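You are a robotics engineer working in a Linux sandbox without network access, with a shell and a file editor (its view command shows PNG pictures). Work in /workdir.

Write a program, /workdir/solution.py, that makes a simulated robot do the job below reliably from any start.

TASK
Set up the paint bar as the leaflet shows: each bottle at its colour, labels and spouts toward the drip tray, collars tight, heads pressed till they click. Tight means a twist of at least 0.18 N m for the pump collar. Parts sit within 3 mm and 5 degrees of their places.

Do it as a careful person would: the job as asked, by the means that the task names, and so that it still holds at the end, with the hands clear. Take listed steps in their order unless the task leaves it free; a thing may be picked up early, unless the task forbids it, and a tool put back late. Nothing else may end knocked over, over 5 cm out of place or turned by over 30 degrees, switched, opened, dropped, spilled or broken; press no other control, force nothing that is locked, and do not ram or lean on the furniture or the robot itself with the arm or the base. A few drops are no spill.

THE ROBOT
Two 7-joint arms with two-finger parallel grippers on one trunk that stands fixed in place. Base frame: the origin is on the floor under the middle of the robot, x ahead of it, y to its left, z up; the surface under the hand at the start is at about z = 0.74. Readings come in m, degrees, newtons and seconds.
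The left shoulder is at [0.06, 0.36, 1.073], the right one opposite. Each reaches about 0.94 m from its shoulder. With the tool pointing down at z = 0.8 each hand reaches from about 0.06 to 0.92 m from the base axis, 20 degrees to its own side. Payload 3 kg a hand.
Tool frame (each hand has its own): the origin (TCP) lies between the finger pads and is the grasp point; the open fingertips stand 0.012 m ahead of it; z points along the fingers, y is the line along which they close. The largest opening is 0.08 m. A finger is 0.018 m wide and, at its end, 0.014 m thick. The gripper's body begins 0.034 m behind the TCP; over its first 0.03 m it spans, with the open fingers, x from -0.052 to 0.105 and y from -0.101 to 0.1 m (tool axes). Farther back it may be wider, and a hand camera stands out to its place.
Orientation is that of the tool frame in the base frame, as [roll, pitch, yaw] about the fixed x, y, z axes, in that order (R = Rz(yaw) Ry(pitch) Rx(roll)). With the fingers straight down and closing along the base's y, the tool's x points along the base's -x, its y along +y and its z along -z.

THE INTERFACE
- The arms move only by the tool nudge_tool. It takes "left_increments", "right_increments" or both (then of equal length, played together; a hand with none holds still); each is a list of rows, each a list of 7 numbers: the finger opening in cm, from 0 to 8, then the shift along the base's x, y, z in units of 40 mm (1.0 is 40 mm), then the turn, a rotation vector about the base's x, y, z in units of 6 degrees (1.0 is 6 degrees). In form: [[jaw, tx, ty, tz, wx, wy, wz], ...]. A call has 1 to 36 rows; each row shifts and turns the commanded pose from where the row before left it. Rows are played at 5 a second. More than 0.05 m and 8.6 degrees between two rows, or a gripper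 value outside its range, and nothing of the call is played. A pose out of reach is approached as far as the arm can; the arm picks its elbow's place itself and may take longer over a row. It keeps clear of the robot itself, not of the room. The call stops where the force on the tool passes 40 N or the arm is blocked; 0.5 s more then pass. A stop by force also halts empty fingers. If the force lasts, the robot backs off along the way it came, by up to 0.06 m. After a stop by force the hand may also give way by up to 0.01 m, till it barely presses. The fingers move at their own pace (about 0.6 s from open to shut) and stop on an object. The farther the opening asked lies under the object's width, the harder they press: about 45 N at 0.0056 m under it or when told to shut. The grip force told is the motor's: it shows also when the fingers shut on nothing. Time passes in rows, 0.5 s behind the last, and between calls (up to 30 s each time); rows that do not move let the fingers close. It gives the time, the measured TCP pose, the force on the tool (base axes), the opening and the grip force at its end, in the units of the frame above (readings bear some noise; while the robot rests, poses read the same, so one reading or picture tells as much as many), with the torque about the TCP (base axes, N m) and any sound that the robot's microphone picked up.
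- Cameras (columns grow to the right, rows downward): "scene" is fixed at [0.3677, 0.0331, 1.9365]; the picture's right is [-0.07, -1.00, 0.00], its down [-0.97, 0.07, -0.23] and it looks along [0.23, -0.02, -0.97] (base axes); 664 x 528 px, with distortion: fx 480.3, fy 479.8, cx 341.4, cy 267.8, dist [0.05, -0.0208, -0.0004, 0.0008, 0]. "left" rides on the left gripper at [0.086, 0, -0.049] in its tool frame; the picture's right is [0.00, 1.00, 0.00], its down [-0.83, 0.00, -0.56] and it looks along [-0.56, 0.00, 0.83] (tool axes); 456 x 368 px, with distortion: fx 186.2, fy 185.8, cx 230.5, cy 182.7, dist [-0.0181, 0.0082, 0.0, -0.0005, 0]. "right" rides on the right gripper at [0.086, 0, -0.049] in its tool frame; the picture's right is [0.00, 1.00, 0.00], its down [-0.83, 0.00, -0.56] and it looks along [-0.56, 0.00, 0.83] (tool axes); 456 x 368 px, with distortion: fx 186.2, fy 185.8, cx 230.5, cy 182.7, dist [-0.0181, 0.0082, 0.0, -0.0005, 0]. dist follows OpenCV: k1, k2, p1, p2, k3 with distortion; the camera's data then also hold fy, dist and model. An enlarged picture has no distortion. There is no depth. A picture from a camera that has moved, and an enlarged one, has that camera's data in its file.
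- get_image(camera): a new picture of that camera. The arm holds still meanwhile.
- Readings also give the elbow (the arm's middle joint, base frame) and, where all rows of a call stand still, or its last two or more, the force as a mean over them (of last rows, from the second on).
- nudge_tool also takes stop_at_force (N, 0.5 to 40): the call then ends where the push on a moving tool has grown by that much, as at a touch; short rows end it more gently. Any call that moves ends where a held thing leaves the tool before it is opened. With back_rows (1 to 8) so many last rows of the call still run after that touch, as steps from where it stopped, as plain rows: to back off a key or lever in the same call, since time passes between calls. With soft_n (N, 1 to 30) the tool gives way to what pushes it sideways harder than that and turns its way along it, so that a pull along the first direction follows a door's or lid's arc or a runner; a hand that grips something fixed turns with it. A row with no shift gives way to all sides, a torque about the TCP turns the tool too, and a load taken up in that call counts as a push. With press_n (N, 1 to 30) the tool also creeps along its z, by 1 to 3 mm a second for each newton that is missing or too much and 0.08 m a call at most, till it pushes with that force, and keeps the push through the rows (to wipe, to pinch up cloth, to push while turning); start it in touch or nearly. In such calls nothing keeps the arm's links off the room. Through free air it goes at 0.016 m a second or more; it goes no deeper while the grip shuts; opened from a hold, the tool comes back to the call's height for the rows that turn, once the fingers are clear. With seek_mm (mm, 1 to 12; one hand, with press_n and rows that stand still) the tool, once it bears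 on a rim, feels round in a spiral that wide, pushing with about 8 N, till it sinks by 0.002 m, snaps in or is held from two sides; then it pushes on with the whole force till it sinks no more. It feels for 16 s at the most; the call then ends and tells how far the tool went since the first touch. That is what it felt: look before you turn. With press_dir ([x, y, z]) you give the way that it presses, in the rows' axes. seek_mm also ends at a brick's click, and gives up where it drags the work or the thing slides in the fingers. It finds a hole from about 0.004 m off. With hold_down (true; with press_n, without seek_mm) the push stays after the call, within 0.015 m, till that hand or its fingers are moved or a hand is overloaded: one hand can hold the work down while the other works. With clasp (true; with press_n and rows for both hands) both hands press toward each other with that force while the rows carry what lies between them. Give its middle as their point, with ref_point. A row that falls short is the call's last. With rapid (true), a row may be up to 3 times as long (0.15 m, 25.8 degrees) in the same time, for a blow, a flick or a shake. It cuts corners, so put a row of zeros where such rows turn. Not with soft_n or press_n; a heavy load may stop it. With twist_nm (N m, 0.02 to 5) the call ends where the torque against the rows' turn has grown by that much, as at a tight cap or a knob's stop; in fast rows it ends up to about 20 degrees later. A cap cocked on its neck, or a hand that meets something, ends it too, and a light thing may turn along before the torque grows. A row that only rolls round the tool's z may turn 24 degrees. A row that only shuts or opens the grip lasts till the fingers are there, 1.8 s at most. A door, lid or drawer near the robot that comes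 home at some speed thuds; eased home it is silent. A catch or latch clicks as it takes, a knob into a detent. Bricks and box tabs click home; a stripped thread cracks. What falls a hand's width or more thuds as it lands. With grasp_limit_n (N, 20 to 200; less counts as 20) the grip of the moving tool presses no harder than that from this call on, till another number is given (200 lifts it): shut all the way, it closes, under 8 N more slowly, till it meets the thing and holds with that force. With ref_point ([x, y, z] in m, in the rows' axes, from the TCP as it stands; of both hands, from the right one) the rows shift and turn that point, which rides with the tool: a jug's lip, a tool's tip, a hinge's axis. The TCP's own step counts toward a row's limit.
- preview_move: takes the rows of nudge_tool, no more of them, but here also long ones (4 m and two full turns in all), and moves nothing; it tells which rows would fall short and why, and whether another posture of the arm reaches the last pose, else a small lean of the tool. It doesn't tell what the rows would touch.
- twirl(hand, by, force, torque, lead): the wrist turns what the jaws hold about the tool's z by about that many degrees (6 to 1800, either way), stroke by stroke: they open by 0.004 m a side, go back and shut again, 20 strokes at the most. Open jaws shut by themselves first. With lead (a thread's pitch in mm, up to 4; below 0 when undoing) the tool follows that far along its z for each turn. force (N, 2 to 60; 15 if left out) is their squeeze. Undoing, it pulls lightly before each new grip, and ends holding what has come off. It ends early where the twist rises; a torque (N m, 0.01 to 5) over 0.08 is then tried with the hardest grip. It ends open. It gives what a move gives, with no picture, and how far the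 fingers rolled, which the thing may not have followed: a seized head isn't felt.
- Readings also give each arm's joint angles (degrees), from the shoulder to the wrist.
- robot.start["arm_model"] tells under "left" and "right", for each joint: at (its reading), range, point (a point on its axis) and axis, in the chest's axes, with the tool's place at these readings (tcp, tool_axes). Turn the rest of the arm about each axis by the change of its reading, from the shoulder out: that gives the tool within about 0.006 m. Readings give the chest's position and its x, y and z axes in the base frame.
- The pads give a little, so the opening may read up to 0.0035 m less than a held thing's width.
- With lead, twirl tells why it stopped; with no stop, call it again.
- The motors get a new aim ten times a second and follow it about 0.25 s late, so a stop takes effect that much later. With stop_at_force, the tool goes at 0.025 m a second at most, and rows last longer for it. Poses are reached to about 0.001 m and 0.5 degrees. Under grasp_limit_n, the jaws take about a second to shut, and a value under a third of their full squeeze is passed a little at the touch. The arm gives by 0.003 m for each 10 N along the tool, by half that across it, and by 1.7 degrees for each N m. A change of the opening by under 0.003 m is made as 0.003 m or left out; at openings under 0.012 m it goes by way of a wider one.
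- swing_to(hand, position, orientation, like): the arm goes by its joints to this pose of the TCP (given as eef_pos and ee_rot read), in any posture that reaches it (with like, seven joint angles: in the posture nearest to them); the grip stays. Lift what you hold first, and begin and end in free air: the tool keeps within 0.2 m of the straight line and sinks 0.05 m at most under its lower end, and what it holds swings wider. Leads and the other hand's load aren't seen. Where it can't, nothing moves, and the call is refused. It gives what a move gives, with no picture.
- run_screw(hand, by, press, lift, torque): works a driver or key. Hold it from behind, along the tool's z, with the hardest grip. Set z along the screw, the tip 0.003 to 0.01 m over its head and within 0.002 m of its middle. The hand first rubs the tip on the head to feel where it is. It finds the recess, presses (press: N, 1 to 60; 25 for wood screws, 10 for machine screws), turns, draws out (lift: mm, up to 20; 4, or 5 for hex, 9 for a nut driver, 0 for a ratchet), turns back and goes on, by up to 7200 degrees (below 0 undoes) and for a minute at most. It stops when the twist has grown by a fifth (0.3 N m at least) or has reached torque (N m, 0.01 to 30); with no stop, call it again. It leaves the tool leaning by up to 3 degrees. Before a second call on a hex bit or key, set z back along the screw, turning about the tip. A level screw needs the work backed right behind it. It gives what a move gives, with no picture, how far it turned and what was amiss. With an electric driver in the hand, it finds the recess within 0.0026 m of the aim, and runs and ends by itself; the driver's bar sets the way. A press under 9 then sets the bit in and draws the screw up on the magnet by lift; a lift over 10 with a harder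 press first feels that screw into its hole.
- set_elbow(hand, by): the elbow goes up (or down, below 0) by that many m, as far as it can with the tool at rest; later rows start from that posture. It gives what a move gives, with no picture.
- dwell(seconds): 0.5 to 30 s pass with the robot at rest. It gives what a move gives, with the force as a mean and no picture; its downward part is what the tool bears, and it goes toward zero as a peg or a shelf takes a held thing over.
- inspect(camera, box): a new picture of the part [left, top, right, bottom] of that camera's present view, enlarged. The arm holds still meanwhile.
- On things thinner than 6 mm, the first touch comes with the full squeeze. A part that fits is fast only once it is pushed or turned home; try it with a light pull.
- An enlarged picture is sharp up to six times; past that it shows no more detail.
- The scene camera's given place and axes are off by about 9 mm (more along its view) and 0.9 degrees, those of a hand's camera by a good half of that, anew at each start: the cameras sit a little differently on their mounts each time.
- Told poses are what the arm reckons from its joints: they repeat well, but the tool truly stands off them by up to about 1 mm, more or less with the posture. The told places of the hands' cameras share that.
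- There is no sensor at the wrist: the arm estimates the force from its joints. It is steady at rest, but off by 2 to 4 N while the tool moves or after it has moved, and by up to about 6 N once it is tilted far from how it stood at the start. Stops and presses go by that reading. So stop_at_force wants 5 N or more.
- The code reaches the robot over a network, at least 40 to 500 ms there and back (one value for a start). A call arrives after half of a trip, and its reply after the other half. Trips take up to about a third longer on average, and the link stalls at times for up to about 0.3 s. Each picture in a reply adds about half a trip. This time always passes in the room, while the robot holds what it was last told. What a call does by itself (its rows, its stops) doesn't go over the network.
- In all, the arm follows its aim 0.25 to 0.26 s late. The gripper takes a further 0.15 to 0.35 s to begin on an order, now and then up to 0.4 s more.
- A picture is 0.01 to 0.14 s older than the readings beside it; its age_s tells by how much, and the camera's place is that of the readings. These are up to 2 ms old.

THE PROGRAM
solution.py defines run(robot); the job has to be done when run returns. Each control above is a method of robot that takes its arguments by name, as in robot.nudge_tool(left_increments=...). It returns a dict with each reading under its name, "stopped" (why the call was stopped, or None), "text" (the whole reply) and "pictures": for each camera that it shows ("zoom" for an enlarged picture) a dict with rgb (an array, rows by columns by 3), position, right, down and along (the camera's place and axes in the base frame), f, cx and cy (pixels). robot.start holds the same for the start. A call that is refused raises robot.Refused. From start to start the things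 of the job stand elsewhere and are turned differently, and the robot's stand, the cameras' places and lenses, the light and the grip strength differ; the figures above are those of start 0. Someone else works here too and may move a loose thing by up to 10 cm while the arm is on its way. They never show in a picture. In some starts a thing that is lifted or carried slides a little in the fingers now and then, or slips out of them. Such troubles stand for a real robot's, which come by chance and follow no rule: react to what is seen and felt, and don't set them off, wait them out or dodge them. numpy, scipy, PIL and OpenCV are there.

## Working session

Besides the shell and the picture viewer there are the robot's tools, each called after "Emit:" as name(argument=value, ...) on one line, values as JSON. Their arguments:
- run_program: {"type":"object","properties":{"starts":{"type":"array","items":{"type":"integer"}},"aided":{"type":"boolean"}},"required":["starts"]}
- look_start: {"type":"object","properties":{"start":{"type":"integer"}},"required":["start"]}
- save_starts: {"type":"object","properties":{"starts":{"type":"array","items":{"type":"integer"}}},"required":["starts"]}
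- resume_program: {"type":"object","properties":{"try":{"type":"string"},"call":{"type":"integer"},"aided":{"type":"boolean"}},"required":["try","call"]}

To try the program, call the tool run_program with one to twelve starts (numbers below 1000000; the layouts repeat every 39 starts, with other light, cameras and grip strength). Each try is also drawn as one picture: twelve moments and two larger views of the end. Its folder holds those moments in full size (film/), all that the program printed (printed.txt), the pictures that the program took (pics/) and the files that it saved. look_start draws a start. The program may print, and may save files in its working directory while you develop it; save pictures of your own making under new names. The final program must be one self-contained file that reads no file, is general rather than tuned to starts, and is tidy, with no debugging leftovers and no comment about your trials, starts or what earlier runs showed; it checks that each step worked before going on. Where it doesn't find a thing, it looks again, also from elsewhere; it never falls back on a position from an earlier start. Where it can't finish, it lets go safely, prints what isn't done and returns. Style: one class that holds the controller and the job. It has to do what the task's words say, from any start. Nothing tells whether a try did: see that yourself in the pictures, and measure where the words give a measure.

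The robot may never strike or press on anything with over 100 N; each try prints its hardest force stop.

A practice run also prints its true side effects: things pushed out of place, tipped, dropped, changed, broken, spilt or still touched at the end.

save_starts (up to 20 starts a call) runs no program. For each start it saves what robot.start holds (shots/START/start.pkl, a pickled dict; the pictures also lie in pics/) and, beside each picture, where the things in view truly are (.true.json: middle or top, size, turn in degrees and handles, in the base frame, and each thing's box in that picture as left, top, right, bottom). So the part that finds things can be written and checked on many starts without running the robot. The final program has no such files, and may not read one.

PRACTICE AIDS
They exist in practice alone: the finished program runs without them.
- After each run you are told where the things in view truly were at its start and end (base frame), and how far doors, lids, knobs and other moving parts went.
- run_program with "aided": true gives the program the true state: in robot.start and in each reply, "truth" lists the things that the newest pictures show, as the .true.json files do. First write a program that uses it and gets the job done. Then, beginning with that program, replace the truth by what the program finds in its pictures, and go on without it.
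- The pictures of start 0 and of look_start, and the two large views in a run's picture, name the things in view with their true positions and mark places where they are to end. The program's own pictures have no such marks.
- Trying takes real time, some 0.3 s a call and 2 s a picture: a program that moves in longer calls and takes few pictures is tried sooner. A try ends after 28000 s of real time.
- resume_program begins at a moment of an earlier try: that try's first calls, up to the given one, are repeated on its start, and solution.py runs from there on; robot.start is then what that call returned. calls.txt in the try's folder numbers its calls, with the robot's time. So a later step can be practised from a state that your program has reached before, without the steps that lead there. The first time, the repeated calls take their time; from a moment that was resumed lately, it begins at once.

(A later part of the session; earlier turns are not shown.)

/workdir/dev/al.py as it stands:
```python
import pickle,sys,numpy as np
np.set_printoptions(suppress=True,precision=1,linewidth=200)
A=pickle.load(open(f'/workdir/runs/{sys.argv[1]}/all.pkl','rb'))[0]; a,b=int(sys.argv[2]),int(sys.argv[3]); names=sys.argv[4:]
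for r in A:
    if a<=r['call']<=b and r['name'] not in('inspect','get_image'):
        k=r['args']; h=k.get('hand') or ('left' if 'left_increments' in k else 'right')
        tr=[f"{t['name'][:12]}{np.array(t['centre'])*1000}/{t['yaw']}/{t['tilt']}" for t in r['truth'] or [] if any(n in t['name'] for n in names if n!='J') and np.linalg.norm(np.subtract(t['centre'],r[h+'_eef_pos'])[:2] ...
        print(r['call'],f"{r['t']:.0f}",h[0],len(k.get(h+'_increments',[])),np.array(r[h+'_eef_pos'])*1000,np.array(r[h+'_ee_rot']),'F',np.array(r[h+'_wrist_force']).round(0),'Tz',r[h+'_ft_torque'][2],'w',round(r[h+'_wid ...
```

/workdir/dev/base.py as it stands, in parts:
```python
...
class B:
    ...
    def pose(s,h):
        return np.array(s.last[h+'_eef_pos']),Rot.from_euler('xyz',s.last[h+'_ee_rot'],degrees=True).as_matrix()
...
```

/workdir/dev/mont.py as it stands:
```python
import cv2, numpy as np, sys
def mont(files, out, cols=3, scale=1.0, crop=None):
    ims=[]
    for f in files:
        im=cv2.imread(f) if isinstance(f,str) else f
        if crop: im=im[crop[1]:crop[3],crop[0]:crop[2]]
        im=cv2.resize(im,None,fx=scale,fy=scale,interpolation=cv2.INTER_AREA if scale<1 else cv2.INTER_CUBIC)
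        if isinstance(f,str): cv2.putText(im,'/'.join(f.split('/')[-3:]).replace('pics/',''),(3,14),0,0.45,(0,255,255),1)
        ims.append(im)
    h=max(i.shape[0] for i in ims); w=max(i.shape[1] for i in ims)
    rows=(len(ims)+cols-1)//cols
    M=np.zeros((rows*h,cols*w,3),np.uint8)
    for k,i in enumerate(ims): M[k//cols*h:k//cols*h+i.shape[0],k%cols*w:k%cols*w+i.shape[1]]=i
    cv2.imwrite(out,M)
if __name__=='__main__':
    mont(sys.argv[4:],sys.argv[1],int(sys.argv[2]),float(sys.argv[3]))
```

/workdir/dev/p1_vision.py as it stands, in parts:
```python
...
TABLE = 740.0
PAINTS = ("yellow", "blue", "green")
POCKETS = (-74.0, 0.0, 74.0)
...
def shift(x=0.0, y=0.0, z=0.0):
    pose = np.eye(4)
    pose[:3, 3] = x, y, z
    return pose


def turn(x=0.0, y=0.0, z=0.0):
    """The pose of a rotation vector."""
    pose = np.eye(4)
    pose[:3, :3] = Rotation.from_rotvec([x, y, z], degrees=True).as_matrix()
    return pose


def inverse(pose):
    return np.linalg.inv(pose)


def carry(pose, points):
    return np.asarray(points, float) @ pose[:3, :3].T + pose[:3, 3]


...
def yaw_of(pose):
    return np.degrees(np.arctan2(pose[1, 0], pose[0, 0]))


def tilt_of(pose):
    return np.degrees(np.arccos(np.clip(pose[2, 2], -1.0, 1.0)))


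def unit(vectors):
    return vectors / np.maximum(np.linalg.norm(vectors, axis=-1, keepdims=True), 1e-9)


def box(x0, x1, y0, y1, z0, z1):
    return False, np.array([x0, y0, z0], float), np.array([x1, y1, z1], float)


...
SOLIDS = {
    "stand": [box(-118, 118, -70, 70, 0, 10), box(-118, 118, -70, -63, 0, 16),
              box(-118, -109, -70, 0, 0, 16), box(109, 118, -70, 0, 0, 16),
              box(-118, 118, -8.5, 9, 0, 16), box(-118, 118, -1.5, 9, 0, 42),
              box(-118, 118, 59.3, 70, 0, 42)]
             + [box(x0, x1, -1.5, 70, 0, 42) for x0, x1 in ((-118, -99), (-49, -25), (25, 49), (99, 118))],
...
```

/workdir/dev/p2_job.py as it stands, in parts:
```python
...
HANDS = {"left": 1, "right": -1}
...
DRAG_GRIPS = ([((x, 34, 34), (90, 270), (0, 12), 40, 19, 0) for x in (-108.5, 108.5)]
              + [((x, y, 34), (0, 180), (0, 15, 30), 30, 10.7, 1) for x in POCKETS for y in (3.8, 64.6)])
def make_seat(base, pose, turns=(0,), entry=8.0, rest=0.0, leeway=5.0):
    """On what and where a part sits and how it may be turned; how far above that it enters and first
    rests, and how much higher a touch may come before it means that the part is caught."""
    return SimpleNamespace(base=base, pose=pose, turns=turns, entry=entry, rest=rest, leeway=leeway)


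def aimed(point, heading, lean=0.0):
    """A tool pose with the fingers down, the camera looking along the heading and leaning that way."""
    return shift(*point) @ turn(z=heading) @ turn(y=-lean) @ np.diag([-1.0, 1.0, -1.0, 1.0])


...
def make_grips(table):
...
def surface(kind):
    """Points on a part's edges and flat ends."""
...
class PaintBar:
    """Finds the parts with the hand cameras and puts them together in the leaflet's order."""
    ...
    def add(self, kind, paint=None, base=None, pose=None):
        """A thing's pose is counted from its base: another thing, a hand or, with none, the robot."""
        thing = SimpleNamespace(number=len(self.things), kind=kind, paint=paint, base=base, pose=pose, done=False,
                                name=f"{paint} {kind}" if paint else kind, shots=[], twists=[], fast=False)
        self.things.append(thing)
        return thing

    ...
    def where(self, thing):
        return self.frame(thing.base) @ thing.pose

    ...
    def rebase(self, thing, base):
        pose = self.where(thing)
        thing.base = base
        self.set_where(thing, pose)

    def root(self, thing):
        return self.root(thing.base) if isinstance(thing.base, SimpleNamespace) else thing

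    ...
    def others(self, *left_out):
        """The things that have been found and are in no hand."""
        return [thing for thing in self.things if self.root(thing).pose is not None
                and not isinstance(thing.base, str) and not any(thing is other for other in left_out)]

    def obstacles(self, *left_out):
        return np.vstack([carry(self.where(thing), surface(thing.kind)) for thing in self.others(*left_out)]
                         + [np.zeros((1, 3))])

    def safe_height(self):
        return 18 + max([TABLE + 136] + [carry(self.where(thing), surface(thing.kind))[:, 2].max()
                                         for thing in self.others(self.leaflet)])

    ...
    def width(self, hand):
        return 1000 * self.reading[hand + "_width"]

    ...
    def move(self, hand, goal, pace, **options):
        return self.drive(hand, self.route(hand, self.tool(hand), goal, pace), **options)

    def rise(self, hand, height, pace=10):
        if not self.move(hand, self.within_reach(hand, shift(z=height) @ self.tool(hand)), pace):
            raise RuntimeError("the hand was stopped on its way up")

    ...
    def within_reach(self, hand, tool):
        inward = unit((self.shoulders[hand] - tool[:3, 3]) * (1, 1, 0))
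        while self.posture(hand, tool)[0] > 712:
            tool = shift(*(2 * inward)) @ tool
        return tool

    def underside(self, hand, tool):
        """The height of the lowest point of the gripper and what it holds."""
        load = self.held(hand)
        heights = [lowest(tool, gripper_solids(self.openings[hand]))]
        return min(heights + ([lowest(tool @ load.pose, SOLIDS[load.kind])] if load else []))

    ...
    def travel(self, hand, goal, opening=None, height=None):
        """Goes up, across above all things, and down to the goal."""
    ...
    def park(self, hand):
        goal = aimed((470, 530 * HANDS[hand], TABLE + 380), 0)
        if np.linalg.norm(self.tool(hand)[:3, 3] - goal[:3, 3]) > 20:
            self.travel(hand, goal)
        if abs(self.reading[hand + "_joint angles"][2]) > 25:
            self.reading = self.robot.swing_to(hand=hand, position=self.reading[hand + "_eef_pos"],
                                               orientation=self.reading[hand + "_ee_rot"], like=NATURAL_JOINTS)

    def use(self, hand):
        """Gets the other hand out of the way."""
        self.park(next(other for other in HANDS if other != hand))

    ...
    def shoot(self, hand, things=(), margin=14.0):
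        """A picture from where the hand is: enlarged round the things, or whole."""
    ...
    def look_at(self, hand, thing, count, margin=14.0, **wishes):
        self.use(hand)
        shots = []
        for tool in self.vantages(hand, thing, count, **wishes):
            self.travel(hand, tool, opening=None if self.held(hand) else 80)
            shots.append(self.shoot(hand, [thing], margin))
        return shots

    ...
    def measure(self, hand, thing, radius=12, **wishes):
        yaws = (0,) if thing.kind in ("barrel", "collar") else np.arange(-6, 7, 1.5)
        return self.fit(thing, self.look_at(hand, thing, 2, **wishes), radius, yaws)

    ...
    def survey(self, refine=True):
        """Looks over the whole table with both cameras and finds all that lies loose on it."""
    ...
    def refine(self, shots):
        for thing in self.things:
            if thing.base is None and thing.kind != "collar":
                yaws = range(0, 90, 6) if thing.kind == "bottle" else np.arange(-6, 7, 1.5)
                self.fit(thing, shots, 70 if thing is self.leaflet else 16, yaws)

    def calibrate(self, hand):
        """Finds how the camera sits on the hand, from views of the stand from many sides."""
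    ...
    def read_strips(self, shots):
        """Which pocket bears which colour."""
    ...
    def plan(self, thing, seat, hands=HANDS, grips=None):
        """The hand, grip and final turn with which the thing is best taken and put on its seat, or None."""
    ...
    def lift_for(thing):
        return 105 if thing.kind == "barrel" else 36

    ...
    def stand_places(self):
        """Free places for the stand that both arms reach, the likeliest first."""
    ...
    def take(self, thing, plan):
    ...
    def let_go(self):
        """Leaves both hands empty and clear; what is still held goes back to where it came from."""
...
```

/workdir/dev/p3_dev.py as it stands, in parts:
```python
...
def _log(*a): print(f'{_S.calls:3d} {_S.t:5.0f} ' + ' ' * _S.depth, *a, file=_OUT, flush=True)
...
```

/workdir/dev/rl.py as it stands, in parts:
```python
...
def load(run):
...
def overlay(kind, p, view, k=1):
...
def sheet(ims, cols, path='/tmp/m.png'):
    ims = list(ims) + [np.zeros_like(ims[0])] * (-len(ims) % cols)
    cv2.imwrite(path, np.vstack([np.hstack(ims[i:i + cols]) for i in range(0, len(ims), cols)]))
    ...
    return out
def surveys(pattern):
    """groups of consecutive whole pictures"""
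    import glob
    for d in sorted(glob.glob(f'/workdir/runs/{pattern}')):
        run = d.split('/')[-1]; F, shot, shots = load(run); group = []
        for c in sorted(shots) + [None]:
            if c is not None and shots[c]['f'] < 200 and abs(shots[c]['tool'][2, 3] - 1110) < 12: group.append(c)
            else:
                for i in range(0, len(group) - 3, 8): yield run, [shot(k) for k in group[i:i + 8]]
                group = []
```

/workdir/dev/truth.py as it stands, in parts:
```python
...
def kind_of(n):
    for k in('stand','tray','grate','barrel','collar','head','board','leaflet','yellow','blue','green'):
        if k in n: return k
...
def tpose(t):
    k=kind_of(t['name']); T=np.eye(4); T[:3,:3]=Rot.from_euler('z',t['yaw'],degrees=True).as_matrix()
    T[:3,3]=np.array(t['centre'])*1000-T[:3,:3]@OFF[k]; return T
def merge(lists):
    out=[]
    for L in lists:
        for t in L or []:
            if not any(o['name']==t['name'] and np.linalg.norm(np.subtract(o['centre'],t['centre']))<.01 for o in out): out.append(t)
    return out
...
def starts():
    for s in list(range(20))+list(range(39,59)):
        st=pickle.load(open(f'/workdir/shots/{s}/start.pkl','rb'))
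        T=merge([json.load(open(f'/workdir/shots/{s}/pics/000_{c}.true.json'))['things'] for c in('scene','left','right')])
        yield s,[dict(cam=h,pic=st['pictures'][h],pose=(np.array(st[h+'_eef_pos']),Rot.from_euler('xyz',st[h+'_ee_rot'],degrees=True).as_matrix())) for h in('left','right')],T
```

```bash
cd /workdir; cat > dev/offplan.py <<'E'
exec(open('/workdir/dev/rl.py').read()); import json, glob, time
exec(open('/workdir/dev/truth.py').read().split('def surveys')[0].replace('OFF','TOFF'))
def world(s):
    st=pickle.load(open(f'/workdir/shots/{s}/start.pkl','rb'))
    T=merge([json.load(open(f'/workdir/shots/{k}/pics/000_{c}.true.json'))['things'] for k in (s,s+39) for c in('scene','left','right')])
    job=PaintBar(SimpleNamespace(start=st)); cols=list(job.collars)
    for t in T:
        k=kind_of(t['name'])
        if k in('barrel','head'): continue
        th=job.bottles[PAINTS.index(k)] if k in PAINTS else (cols.pop() if cols else None) if k=='collar' else getattr(job,k)
        if th: th.pose=tpose(t)
    job.pockets=dict(zip(PAINTS,POCKETS)); return job
def draw(job,extra=()):
    im=np.full((480,700,3),255,np.uint8)
    def px(p): return (int(350-p[1]/2),int(590-p[0]/2))
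    for t in job.others():
        for p in carry(job.where(t),surface(t.kind)): cv2.circle(im,px(p),1,(0,0,200) if t.kind=='stand' else (90,90,90),-1)
    for P in extra:
        for p in carry(P,surface('stand')): cv2.circle(im,px(p),1,(0,180,0),-1)
    return im
E
cat > /tmp/t2.py <<'E'
exec(open('/workdir/dev/offplan.py').read())
ims=[]
for s in (10,18):
    job=world(s); print(s,[t.name for t in job.things if job.root(t).pose is None])
    ex=[]
    for e,p in job.stand_places():
        pl=job.plan(job.stand,make_seat(None,p)); pd=job.plan(job.stand,make_seat(None,p),grips=make_grips(DRAG_GRIPS))
        print(p[:2,3],round(yaw_of(p)),round(e,1),pl and (pl.hand,round(pl.cost,1)),pd and (pd.hand,round(pd.cost,1),pd.grip.pose[:3,3],round(180-tilt_of(pd.grip.pose)))); ex.append(p)
    ims.append(draw(job,ex[:1]))
sheet(ims,2)
E
python3 /tmp/t2.py
```

```text
10 ['leaflet']
[540.  40.] 174 6.9 None ('right', np.float64(3.4), array([74. , 64.6, 36.3]), 15)
[460.  40.] -171 7.5 ('right', np.float64(5.2)) ('right', np.float64(3.3), array([74. , 64.6, 36.3]), 15)
[440.  60.] 159 9.1 ('right', np.float64(11.5)) ('right', np.float64(3.6), array([74. , 64.6, 36.3]), 15)
[520.  60.] -156 7.3 None ('right', np.float64(3.2), array([74. , 64.6, 36.3]), 15)
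[580.  80.] -141 7.2 None ('right', np.float64(3.2), array([74. , 64.6, 36.3]), 15)
18 ['leaflet']
[620.   0.] -173 4.7 None ('right', np.float64(4.7), array([108.5,  34. ,  34. ]), 0)
[440.   0.] 172 7.1 None ('right', np.float64(4.8), array([108.5,  34. ,  34. ]), 0)
[520.   0.] 172 5.7 None ('right', np.float64(4.7), array([108.5,  34. ,  34. ]), 0)
[440. -20.] -143 8.9 None ('right', np.float64(4.8), array([108.5,  34. ,  34. ]), 0)
[440.  40.] 142 8.3 None ('left', np.float64(4.9), array([108.5,  34. ,  35.9]), 12)
```

View /tmp/m.png

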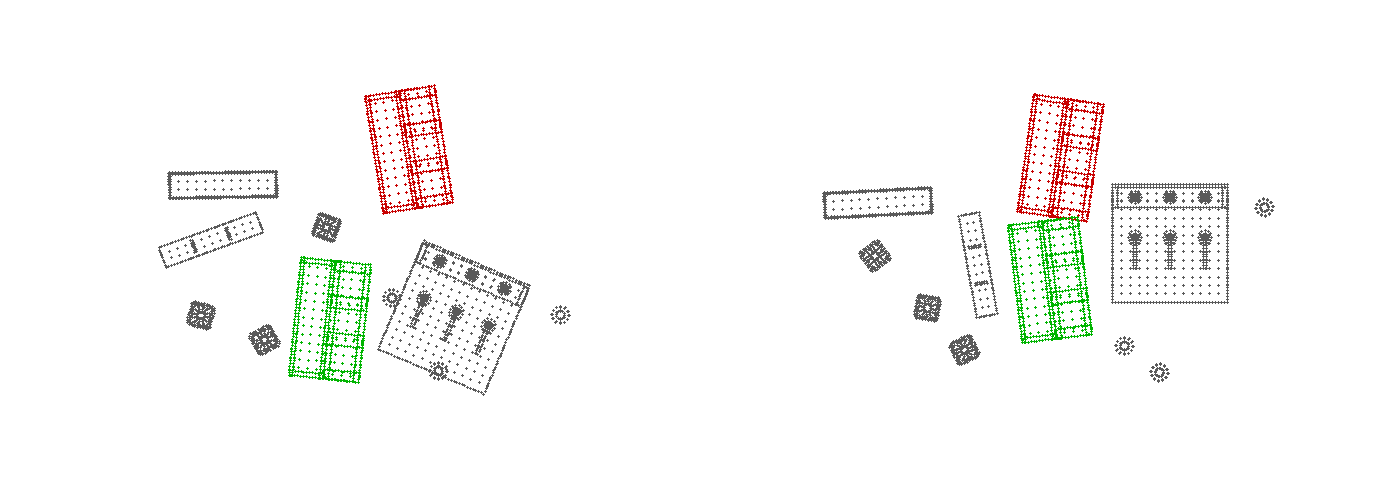

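```bash
cd /workdir; cat > /tmp/t3.py <<'E'
exec(open('/workdir/dev/rl.py').read())
F,shot,shots=load('019_start9'); ims=[]
for n in (117,118,120,125,127,135):
    f=F[n]
    if f['kind']=='head':
        for v in f['V']()[:2]: ims.append(overlay('head',f['result'],v))
sheet(ims[:9],3)
E
python3 /tmp/t3.py
```

```text
(no output)
```

View /tmp/m.png

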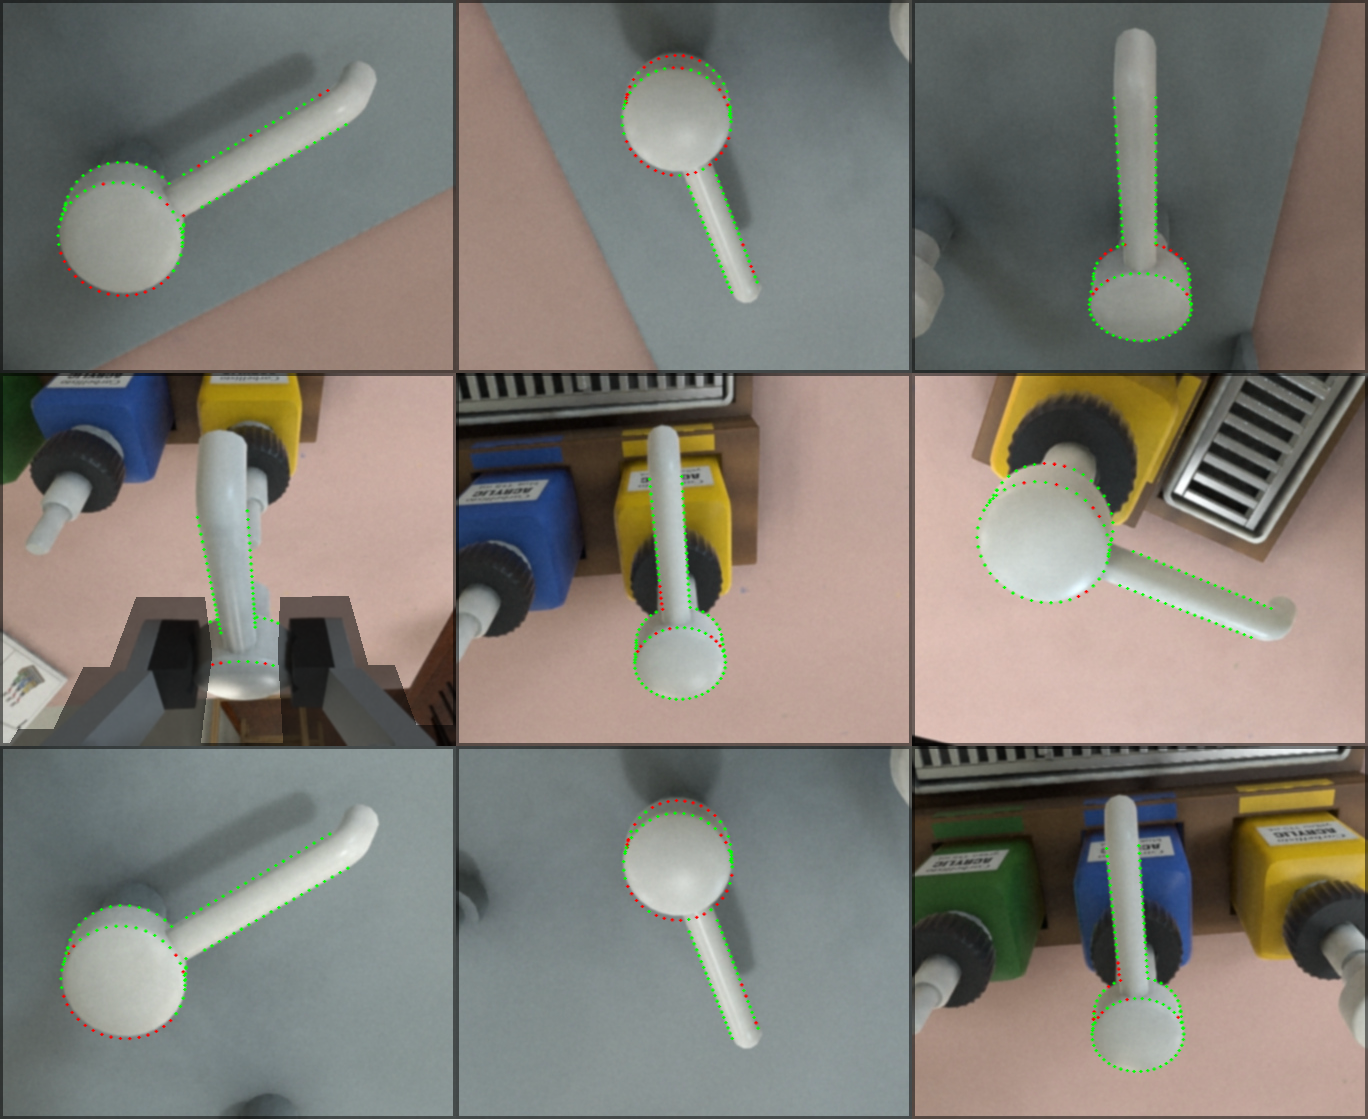

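```bash
cd /workdir; cat > dev/e2.py <<'E'
SOLIDS['spot'] = [box(-45, 45, -45, 45, 0, 30)]; SOLIDS['wide'] = [box(-90, 90, -90, 90, 0, 30)]
def _main(job):
    rng = np.random.default_rng(int(1e4 * abs(job.reading['left_eef_pos'][0])))
    shots = job.survey(refine=False)
    for hand in HANDS: close = job.calibrate(hand)
    job.read_strips(close); job.refine(shots)
    drops = []
    for thing in job.collars + job.heads + job.barrels + [job.bottles[int(rng.integers(3))], job.grate, job.tray]:
        try:
            obst = job.obstacles(thing)[:, :2]; start = job.where(thing); side = np.sign(start[1, 3])
            cand = np.c_[rng.uniform(400, 700, 300), side * rng.uniform(-60, 380, 300)]
            gap = np.array([np.linalg.norm(obst - c, axis=1).min() for c in cand]); c = cand[np.argmax(np.minimum(gap, 110))]
            seat = make_seat(None, shift(*c, TABLE + 100) @ turn(z=yaw_of(start) + rng.uniform(-50, 50)))
            plan = job.plan(thing, seat)
            if plan is None: _log('no plan', thing.name); continue
            hand = plan.hand
            if not job.measure(hand, thing): _log('not found', thing.name); continue
            job.take(thing, plan); job.rise(hand, job.lift_for(thing), 6)
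            goal = seat.pose @ inverse(thing.pose); goal = shift(z=job.safe_height() - job.underside(hand, goal)) @ goal
            back = shift(*(70 * unit((start[:3, 3] - goal[:3, 3]) * (1, 1, 0)))) @ goal
            job.travel(hand, job.within_reach(hand, back))
            job.rebase(thing, None); thing.pose = None
            job.move(hand, goal, 20, opening=min(80, job.width(hand) + 8), rest=4)
            job.park(hand); r = job.robot.get_image(camera='scene')
            ts = [t for t in r['truth'] if thing.name in t['name'] or (thing.paint and thing.paint in t['name'])]
            ts = [t for t in ts if all(np.linalg.norm(np.subtract(t['centre'], d['truth']['centre'])) > .003 for d in drops)]
            if not ts: _log('unseen', thing.name); continue
            t = min(ts, key=lambda t: np.linalg.norm(np.array(t['centre'][:2]) * 1000 - c)); _log('DROP', thing.name, c, t)
            at = np.array(t['centre']) * 1000
            dummy = job.add('wide' if thing.kind in ('tray', 'grate') else 'spot', pose=shift(at[0], at[1], TABLE))
            h = 'left' if at[1] > 0 else 'right'
            views = job.look_at(h, dummy, 3, slant=28, margin=0 if thing.kind in ('collar', 'head') else 20)
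            drops.append(dict(kind=thing.kind, truth=t, aim=c, calls=[s.call for s in views], known=[(o.kind, job.where(o)) for o in job.others(dummy) if o.kind not in ('spot', 'wide')]))
            dummy.kind = 'collar'
        except RuntimeError as e:
            _log('!!', e); job.let_go()
    sv = []
    for hand, side in HANDS.items():
        job.use(hand)
        for x, y, heading in ((470, 420, 0), (470, 100, 0), (700, 100, 80), (700, 440, -80)):
            job.travel(hand, aimed((x, side * y, TABLE + 370), side * heading), opening=80); sv.append(job.shoot(hand).call)
    _pickle.dump((drops, sv), open('drops.pkl', 'wb'))
E
cat dev/p1_vision.py dev/p2_job.py dev/p3_dev.py dev/e2.py > solution.py; python3 -m py_compile solution.py
```

```text
(no output)
```

Emit:
run_program(starts=[43,46,48,53], aided=true)

```text
start 43: the program ran to its end; ended at 759 s after 387 calls; force stops 0; side effects: pb grate was dropped, not set down; pb bottle2 was dropped, not set down; pb tray was dropped, not set down; picture: runs/022_start43/film.png
truly, at the start (base frame, m): paint bar stand middle [0.743, 0.047, 0.761], turned -85.0 degrees; square yellow paint bottle middle [0.63, 0.319, 0.796], turned -5.0 degrees; pump barrel middle [0.812, -0.206, 0.813], turned -97.0 degrees; square blue paint bottle middle [0.515, 0.387, 0.796], turned 37.0 degrees; pump barrel middle [0.803, -0.275, 0.813], turned -97.0 degrees; square green paint bottle middle [0.61, 0.236, 0.796], turned 12.0 degrees; pump barrel middle [0.795, -0.345, 0.813], turned -97.0 degrees; drip tray middle [0.762, 0.332, 0.748], turned -90.0 degrees; steel grate middle [0.568, 0.075, 0.752], turned 125.0 degrees; pump collar middle [0.587, -0.072, 0.748], turned 58.0 degrees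; pump head middle [0.707, -0.193, 0.774], turned -97.0 degrees; pump collar middle [0.414, -0.166, 0.748], turned -154.0 degrees; pump head middle [0.699, -0.262, 0.774], turned -97.0 degrees; pump collar middle [0.599, -0.371, 0.753], turned 106.0 degrees; pump head middle [0.69, -0.332, 0.774], turned -97.0 degrees; drying board middle [0.711, -0.264, 0.788], turned -97.0 degrees
truly, at the end (base frame, m): paint bar stand middle [0.743, 0.047, 0.761], turned -85.0 degrees; square yellow paint bottle middle [0.63, 0.319, 0.796], turned -5.0 degrees; pump barrel middle [0.407, -0.385, 0.75], turned -63.0 degrees; square blue paint bottle middle [0.514, 0.388, 0.796], turned 36.0 degrees; pump barrel middle [0.419, -0.18, 0.75], turned -101.0 degrees; square green paint bottle middle [0.552, 0.314, 0.772], turned -56.0 degrees; pump barrel middle [0.487, -0.012, 0.75], turned -129.0 degrees; drip tray middle [0.442, 0.29, 0.774], turned -151.0 degrees; steel grate middle [0.557, 0.106, 0.752], turned 112.0 degrees; pump collar middle [0.555, -0.118, 0.748], turned 45.0 degrees; pump head middle [0.312, 0.034, 0.752], turned -117.0 degrees; pump collar middle [0.368, -0.095, 0.748], turned 68.0 degrees; pump head middle [0.398, -0.06, 0.752], turned -89.0 degrees; pump collar middle [0.487, -0.283, 0.748], turned 132.0 degrees; pump head middle [0.356, 0.056, 0.749], turned 161.0 degrees; drying board middle [0.711, -0.264, 0.788], turned -97.0 degrees

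start 46: the program ran to its end; ended at 774 s after 388 calls; force stops 0; side effects: none; picture: runs/022_start46/film.png
truly, at the start (base frame, m): paint bar stand middle [0.525, 0.03, 0.761], turned 14.0 degrees; square yellow paint bottle middle [0.483, 0.329, 0.796], turned -167.0 degrees; pump barrel middle [0.889, -0.161, 0.813], turned -99.0 degrees; square blue paint bottle middle [0.582, 0.331, 0.796], turned -143.0 degrees; pump barrel middle [0.878, -0.23, 0.813], turned -99.0 degrees; square green paint bottle middle [0.604, 0.238, 0.796], turned -84.0 degrees; pump barrel middle [0.867, -0.299, 0.813], turned -99.0 degrees; drip tray middle [0.789, 0.258, 0.748], turned -93.0 degrees; steel grate middle [0.688, 0.389, 0.752], turned 107.0 degrees; pump collar middle [0.544, -0.168, 0.748], turned -148.0 degrees; pump head middle [0.786, -0.144, 0.774], turned -99.0 degrees; pump collar middle [0.475, -0.245, 0.748], turned 22.0 degrees; pump head middle [0.774, -0.213, 0.774], turned -99.0 degrees; pump collar middle [0.484, -0.325, 0.748], turned 102.0 degrees; pump head middle [0.763, -0.282, 0.774], turned -99.0 degrees; drying board middle [0.787, -0.215, 0.788], turned -99.0 degrees
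truly, at the end (base frame, m): paint bar stand middle [0.525, 0.03, 0.761], turned 14.0 degrees; square yellow paint bottle middle [0.483, 0.329, 0.796], turned -167.0 degrees; pump barrel middle [0.403, -0.384, 0.75], turned -81.0 degrees; square blue paint bottle middle [0.582, 0.331, 0.796], turned -143.0 degrees; pump barrel middle [0.562, -0.106, 0.75], turned -101.0 degrees; square green paint bottle middle [0.471, 0.212, 0.796], turned -55.0 degrees; pump barrel middle [0.564, -0.398, 0.75], turned 111.0 degrees; drip tray middle [0.788, 0.259, 0.748], turned -96.0 degrees; steel grate middle [0.698, 0.308, 0.757], turned 101.0 degrees; pump collar middle [0.525, -0.195, 0.748], turned -110.0 degrees; pump head middle [0.487, -0.282, 0.749], turned -152.0 degrees; pump collar middle [0.436, -0.237, 0.748], turned 44.0 degrees; pump head middle [0.341, -0.31, 0.752], turned -150.0 degrees; pump collar middle [0.515, -0.468, 0.757], turned -168.0 degrees; pump head middle [0.513, -0.422, 0.752], turned -14.0 degrees; drying board middle [0.787, -0.215, 0.788], turned -99.0 degrees

start 48: the program ran to its end; ended at 566 s after 299 calls; force stops 0; side effects: pb grate was dropped, not set down; pb tray was dropped, not set down; pb bottle1 was dropped, not set down; picture: runs/022_start48/film.png
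truly, at the start (base frame, m): paint bar stand middle [0.529, 0.035, 0.761], turned -6.0 degrees; square yellow paint bottle middle [0.526, 0.342, 0.796], turned 164.0 degrees; pump barrel middle [0.82, -0.146, 0.813], turned -91.0 degrees; square blue paint bottle middle [0.548, 0.487, 0.796], turned 25.0 degrees; pump barrel middle [0.819, -0.216, 0.813], turned -91.0 degrees; square green paint bottle middle [0.709, 0.159, 0.796], turned -155.0 degrees; pump barrel middle [0.818, -0.286, 0.813], turned -91.0 degrees; drip tray middle [0.806, 0.369, 0.748], turned -98.0 degrees; steel grate middle [0.659, 0.336, 0.752], turned -135.0 degrees; pump collar middle [0.538, -0.143, 0.748], turned 7.0 degrees; pump head middle [0.715, -0.145, 0.774], turned -91.0 degrees; pump collar middle [0.599, -0.235, 0.752], turned 28.0 degrees; pump head middle [0.713, -0.215, 0.774], turned -91.0 degrees; pump collar middle [0.427, -0.281, 0.748], turned -53.0 degrees; pump head middle [0.712, -0.285, 0.774], turned -91.0 degrees; drying board middle [0.726, -0.215, 0.788], turned -91.0 degrees
truly, at the end (base frame, m):

start 53: the program ran to its end; ended at 557 s after 312 calls; force stops 0; side effects: pb grate was dropped, not set down; pb tray was dropped, not set down; pb bottle0 was dropped, not set down; picture: runs/022_start53/film.png
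truly, at the start (base frame, m): paint bar stand middle [0.559, 0.03, 0.761], turned -65.0 degrees; square yellow paint bottle middle [0.579, 0.36, 0.796], turned 86.0 degrees; pump barrel middle [0.785, -0.17, 0.813], turned -90.0 degrees; square blue paint bottle middle [0.608, 0.456, 0.796], turned 29.0 degrees; pump barrel middle [0.785, -0.24, 0.813], turned -90.0 degrees; square green paint bottle middle [0.549, 0.277, 0.796], turned -176.0 degrees; pump barrel middle [0.785, -0.31, 0.813], turned -90.0 degrees; drip tray middle [0.8, 0.33, 0.748], turned -90.0 degrees; steel grate middle [0.7, 0.364, 0.752], turned -92.0 degrees; pump collar middle [0.489, -0.198, 0.748], turned 130.0 degrees; pump head middle [0.68, -0.17, 0.774], turned -90.0 degrees; pump collar middle [0.594, -0.279, 0.754], turned -37.0 degrees; pump head middle [0.68, -0.24, 0.774], turned -90.0 degrees; pump collar middle [0.537, -0.378, 0.748], turned -42.0 degrees; pump head middle [0.68, -0.31, 0.774], turned -90.0 degrees; drying board middle [0.693, -0.24, 0.788], turned -90.0 degrees
truly, at the end (base frame, m):
```

```bash
cd /workdir; for s in 43 46 48 53; do echo == $s; grep -E "DROP|!!|unseen|no plan|not found|Traceback|Error|end;" runs/022_start$s/out.txt | cut -c1-200; done; cat runs/019_start17/printed.txt | head; ls runs/019_start17
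```

```text
== 43
 68   137  DROP collar [401.6  19.1] {'name': 'pump collar', 'centre': [0.368, -0.093, 0.748], 'size': [0.035, 0.035, 0.017], 'yaw': 68.0, 'tilt': 180, 'foot_top_z': [0.74, 0.757]}
 91   182  DROP collar [ 416.4 -283.2] {'name': 'pump collar', 'centre': [0.487, -0.283, 0.748], 'size': [0.035, 0.035, 0.017], 'yaw': 132.0, 'tilt': 0, 'foot_top_z': [0.74, 0.757]}
118   236  DROP collar [ 498.4 -129.9] {'name': 'pump collar', 'centre': [0.555, -0.118, 0.748], 'size': [0.035, 0.035, 0.017], 'yaw': 45.0, 'tilt': 0, 'foot_top_z': [0.74, 0.757]}
149   293  DROP head [403.2  58.9] {'name': 'pump head', 'centre': [0.312, 0.034, 0.752], 'size': [0.027, 0.077, 0.028], 'yaw': -117.0, 'tilt': 173, 'foot_top_z': [0.733, 0.771]}
174   344  DROP head [462.1  -8.6] {'name': 'pump head', 'centre': [0.398, -0.06, 0.752], 'size': [0.027, 0.077, 0.028], 'yaw': -89.0, 'tilt': 173, 'foot_top_z': [0.733, 0.771]}
204   401  DROP head [433.4  53. ] {'name': 'pump head', 'centre': [0.356, 0.056, 0.749], 'size': [0.027, 0.077, 0.028], 'yaw': 161.0, 'tilt': 92, 'foot_top_z': [0.729, 0.769]}
231   459  DROP barrel [ 406.5 -378.9] {'name': 'pump barrel', 'centre': [0.407, -0.385, 0.75], 'size': [0.025, 0.025, 0.125], 'yaw': -63.0, 'tilt': 83, 'foot_top_z': [0.727, 0.773]}
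257   513  DROP barrel [ 443.8 -179.9] {'name': 'pump barrel', 'centre': [0.419, -0.18, 0.75], 'size': [0.025, 0.025, 0.125], 'yaw': -101.0, 'tilt': 83, 'foot_top_z': [0.726, 0.774]}
282   565  DROP barrel [495.9 -19.1] {'name': 'pump barrel', 'centre': [0.487, -0.012, 0.75], 'size': [0.025, 0.025, 0.125], 'yaw': -129.0, 'tilt': 83, 'foot_top_z': [0.725, 0.775]}
311   616  DROP green bottle [419.6 273.8] {'name': 'square green paint bottle', 'centre': [0.552, 0.314, 0.772], 'size': [0.048, 0.048, 0.112], 'yaw': -57.0, 'tilt': 90, 'foot_top_z': [0.738, 0.806]}
334   664  DROP grate [528.6 119.6] {'name': 'steel grate', 'centre': [0.557, 0.106, 0.752], 'size': [0.206, 0.042, 0.025], 'yaw': 112.0, 'tilt': 0, 'foot_top_z': [0.74, 0.765]}
359   709  DROP tray [416.2 264.3] {'name': 'drip tray', 'centre': [0.442, 0.29, 0.774], 'size': [0.216, 0.052, 0.016], 'yaw': -151.0, 'tilt': 46, 'foot_top_z': [0.74, 0.808]}
387   759  end; real 366 cpu 24
== 46
 72   156  DROP collar [ 561.8 -148.4] {'name': 'pump collar', 'centre': [0.525, -0.195, 0.748], 'size': [0.035, 0.035, 0.017], 'yaw': -110.0, 'tilt': 0, 'foot_top_z': [0.74, 0.757]}
103   211  DROP collar [ 406.1 -204. ] {'name': 'pump collar', 'centre': [0.436, -0.237, 0.748], 'size': [0.035, 0.035, 0.017], 'yaw': 44.0, 'tilt': 0, 'foot_top_z': [0.74, 0.757]}
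129   258  DROP collar [ 513.1 -362.7] {'name': 'pump collar', 'centre': [0.515, -0.468, 0.758], 'size': [0.035, 0.035, 0.017], 'yaw': -168.0, 'tilt': 90, 'foot_top_z': [0.736, 0.779]}
152   309  DROP head [ 541.9 -330. ] {'name': 'pump head', 'centre': [0.487, -0.282, 0.749], 'size': [0.027, 0.077, 0.028], 'yaw': -152.0, 'tilt': 92, 'foot_top_z': [0.729, 0.769]}
178   358  DROP head [ 404.8 -370. ] {'name': 'pump head', 'centre': [0.341, -0.31, 0.752], 'size': [0.027, 0.077, 0.028], 'yaw': -150.0, 'tilt': 173, 'foot_top_z': [0.733, 0.771]}
205   411  DROP head [ 553.8 -369.4] {'name': 'pump head', 'centre': [0.515, -0.422, 0.752], 'size': [0.027, 0.077, 0.028], 'yaw': -13.0, 'tilt': 173, 'foot_top_z': [0.733, 0.771]}
233   468  DROP barrel [ 424.3 -370.7] {'name': 'pump barrel', 'centre': [0.403, -0.384, 0.75], 'size': [0.025, 0.025, 0.125], 'yaw': -81.0, 'tilt': 83, 'foot_top_z': [0.727, 0.773]}
260   521  DROP barrel [ 595.8 -112.5] {'name': 'pump barrel', 'centre': [0.562, -0.106, 0.75], 'size': [0.025, 0.025, 0.125], 'yaw': -101.0, 'tilt': 83, 'foot_top_z': [0.725, 0.775]}
289   579  DROP barrel [ 604.4 -376.7] {'name': 'pump barrel', 'centre': [0.564, -0.398, 0.75], 'size': [0.025, 0.025, 0.125], 'yaw': 111.0, 'tilt': 83, 'foot_top_z': [0.726, 0.774]}
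317   635  DROP green bottle [420.1 203.6] {'name': 'square green paint bottle', 'centre': [0.471, 0.212, 0.796], 'size': [0.048, 0.048, 0.112], 'yaw': -55.0, 'tilt': 0, 'foot_top_z': [0.74, 0.852]}
343   691  DROP grate [655.2 218.6] {'name': 'steel grate', 'centre': [0.698, 0.308, 0.757], 'size': [0.206, 0.042, 0.025], 'yaw': 101.0, 'tilt': 119, 'foot_top_z': [0.732, 0.781]}
365   732  !! the tray has slipped out of the fingers
388   774  end; real 362 cpu 23
== 48
 71   142  unseen collar
 90   181  unseen collar
106   212  unseen collar
127   251  unseen head
147   286  unseen head
164   318  unseen head
184   358  unseen barrel
203   396  unseen barrel
223   435  unseen barrel
243   470  unseen blue bottle
262   502  unseen grate
280   533  unseen tray
299   565  end; real 286 cpu 22
== 53
 67   126  DROP collar [ 422.4 -323. ] {'name': 'pump collar', 'centre': [0.537, -0.378, 0.748], 'size': [0.035, 0.035, 0.017], 'yaw': -42.0, 'tilt': 0, 'foot_top_z': [0.74, 0.757]}
 92   169  DROP collar [ 464.6 -201.2] {'name': 'pump collar', 'centre': [0.481, -0.237, 0.748], 'size': [0.035, 0.035, 0.017], 'yaw': -27.0, 'tilt': 0, 'foot_top_z': [0.74, 0.757]}
117   213  unseen collar
134   247  unseen head
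153   280  unseen head
173   316  unseen head
193   354  unseen barrel
214   391  unseen barrel
235   431  unseen barrel
252   460  unseen yellow bottle
275   496  unseen grate
293   527  unseen tray
312   557  end; real 288 cpu 22
the tray has slipped out of the fingers
the grate has slipped out of the fingers
the barrel can't be found
the head has shifted in the fingers
the head has shifted in the fingers
the head has shifted in the fingers
the head has shifted in the fingers
Stopped: the head has shifted in the fingers
calls.txt
film
film.png
fit001.jpg
fit002.jpg
fit003.jpg
fit004.jpg
fit005.jpg
fit006.jpg
fit007.jpg
fit008.jpg
fit009.jpg
fit010.jpg
fit011.jpg
fit012.jpg
fit013.jpg
fit014.jpg
fit015.jpg
fit016.jpg
fit017.jpg
fit018.jpg
fit019.jpg
fit020.jpg
fit021.jpg
fit022.jpg
fit023.jpg
fit024.jpg
fit025.jpg
fit026.jpg
fit027.jpg
fit028.jpg
fit029.jpg
fit030.jpg
fit031.jpg
fit032.jpg
fit033.jpg
fit034.jpg
fit035.jpg
fit036.jpg
fit037.jpg
fit038.jpg
fit039.jpg
fit040.jpg
fit041.jpg
fit042.jpg
fit043.jpg
fit044.jpg
fit045.jpg
fit046.jpg
fit047.jpg
fit048.jpg
fit049.jpg
fit050.jpg
fit051.jpg
fit052.jpg
fit053.jpg
fit054.jpg
fit055.jpg
fit056.jpg
fit057.jpg
fit058.jpg
fit059.jpg
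fit060.jpg
fit061.jpg
fit062.jpg
fit063.jpg
fit064.jpg
fit065.jpg
fit066.jpg
fit067.jpg
fit068.jpg
fit069.jpg
fit070.jpg
fit071.jpg
fit072.jpg
fit073.jpg
fit074.jpg
fit075.jpg
fit076.jpg
fit077.jpg
fit078.jpg
fit079.jpg
fit080.jpg
fit081.jpg
fit082.jpg
fit083.jpg
fit084.jpg
fit085.jpg
fit086.jpg
fit087.jpg
fit088.jpg
fit089.jpg
fit090.jpg
fit091.jpg
fit092.jpg
fit093.jpg
fit094.jpg
fit095.jpg
fit096.jpg
fit097.jpg
fit098.jpg
fit099.jpg
fit100.jpg
fit101.jpg
fit102.jpg
fit103.jpg
fit104.jpg
fit105.jpg
fit106.jpg
fit107.jpg
fit108.jpg
fit109.jpg
fit110.jpg
fit111.jpg
fit112.jpg
fit113.jpg
fit114.jpg
fit115.jpg
fit116.jpg
fit117.jpg
fit118.jpg
fit119.jpg
fit120.jpg
fit121.jpg
fit122.jpg
fit123.jpg
fit124.jpg
fit125.jpg
fit126.jpg
fit127.jpg
fit128.jpg
fit129.jpg
fit130.jpg
fit131.jpg
fit132.jpg
fit133.jpg
fit134.jpg
fit135.jpg
fit136.jpg
fit137.jpg
fit138.jpg
fit139.jpg
fit140.jpg
fit141.jpg
fit142.jpg
fit143.jpg
fit144.jpg
fit145.jpg
fit146.jpg
fit147.jpg
fit148.jpg
fit149.jpg
fit150.jpg
fit151.jpg
fit152.jpg
fit153.jpg
fit154.jpg
fit155.jpg
fit156.jpg
fit157.jpg
fit158.jpg
fit159.jpg
fit160.jpg
fit161.jpg
fit162.jpg
fit163.jpg
fit164.jpg
fit165.jpg
fit166.jpg
fit167.jpg
fit168.jpg
fit169.jpg
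fit170.jpg
fit171.jpg
fit172.jpg
fits.pkl
out.txt
pics
printed.txt
solution.py
```

```bash
cd /workdir; ls runs/022_start48/pics | grep scene | head -3; python3 dev/mont.py /tmp/m.png 2 1 $(ls runs/022_start48/pics/*scene.png | sed -n '2p') $(ls runs/022_start46/pics/*scene.png | tail -1); python3 dev/al.py 022_start46 355 366 tray
```

```text
000_scene.json
000_scene.png
089_scene.json
356 719 l 5 [764.7 259.  773.8] [179.9   0.   86.8] F [-1.  0.  1.] Tz 0.05 w 18.1  drip tray[789. 258. 748.]/-93.0/0
357 720 l 2 [764.6 259.  773.6] [179.9   0.   86.8] F [-1.  0.  1.] Tz 0.05 w 18.1  drip tray[789. 258. 748.]/-93.0/0
358 722 l 2 [763.9 258.7 773.8] [179.9   0.   86.8] F [ 0. -0.  0.] Tz 0.06 w 18.1  drip tray[789. 258. 748.]/-93.0/0
359 723 l 4 [764.3 259.6 760.5] [-179.7    0.2   86.8] F [-1.  1.  0.] Tz 0.1 w 18.1  drip tray[789. 258. 748.]/-93.0/0
360 724 l 2 [764.  258.8 759.4] [-179.9   -0.5   86.3] F [-1. -0.  1.] Tz 0.03 w 18.1  drip tray[789. 258. 748.]/-93.0/0
361 726 l 2 [764.3 258.9 760.5] [179.9   0.   86.8] F [-1. -1. -0.] Tz 0.01 w 18.1  drip tray[789. 258. 748.]/-93.0/0
362 727 l 2 [764.  259.  759.5] [179.9   0.   86.8] F [-1.  0. -0.] Tz 0.04 w 18.1  drip tray[789. 258. 748.]/-93.0/0
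363 728 l 3 [764.2 259.  759.8] [179.9   0.   86.8] F [ 0. -0.  0.] Tz -0.04 w 2.2  drip tray[789. 258. 748.]/-93.0/0
364 730 l 7 [763.9 259.2 795.8] [179.9   0.   86.8] F [-1.  0. -1.] Tz 0.04 w 2.2  drip tray[789. 258. 784.]/-93.0/0
365 732 l 11 [764.  259.5 891.9] [179.9   0.   86.8] F [-0. -1.  1.] Tz -0.06 w 0.0 stopped in row 5 (left hand): the held thing left the tool;  heard: thud drip tray[788. 259. 748.]/-96.0/0
366 734 l 3 [764.2 259.2 892.2] [179.9   0.   86.8] F [-1. -1.  0.] Tz 0.01 w 13.9  drip tray[788. 259. 748.]/-96.0/0
```

View /tmp/m.png

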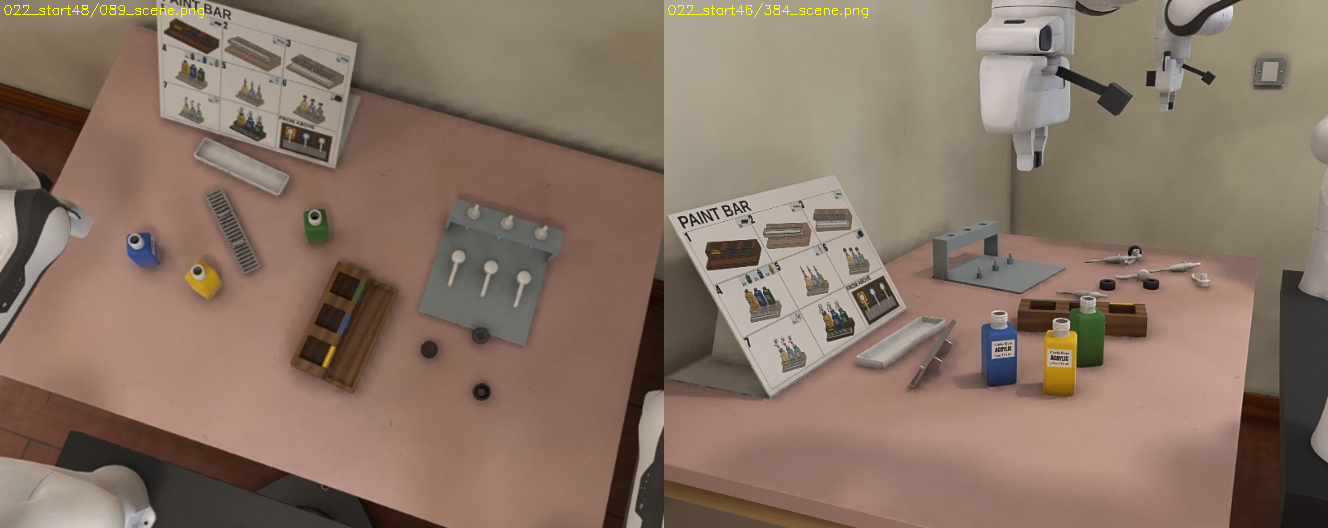

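```bash
cd /workdir; cat > /tmp/t4.py <<'E'
exec(open('/workdir/dev/rl.py').read())
ims=[]
for run,idx in (('022_start43',(0,3,5,6)),('022_start46',(2,3))):
    F,shot,shots=load(run); drops,sv=pickle.load(open(f'/workdir/runs/{run}/drops.pkl','rb'))
    for i in idx:
        for c in drops[i]['calls'][:2]: ims.append(np.clip(shot(c).image,0,255).astype(np.uint8)[...,::-1])
sheet(ims,4)
E
python3 /tmp/t4.py
```

```text
(no output)
```

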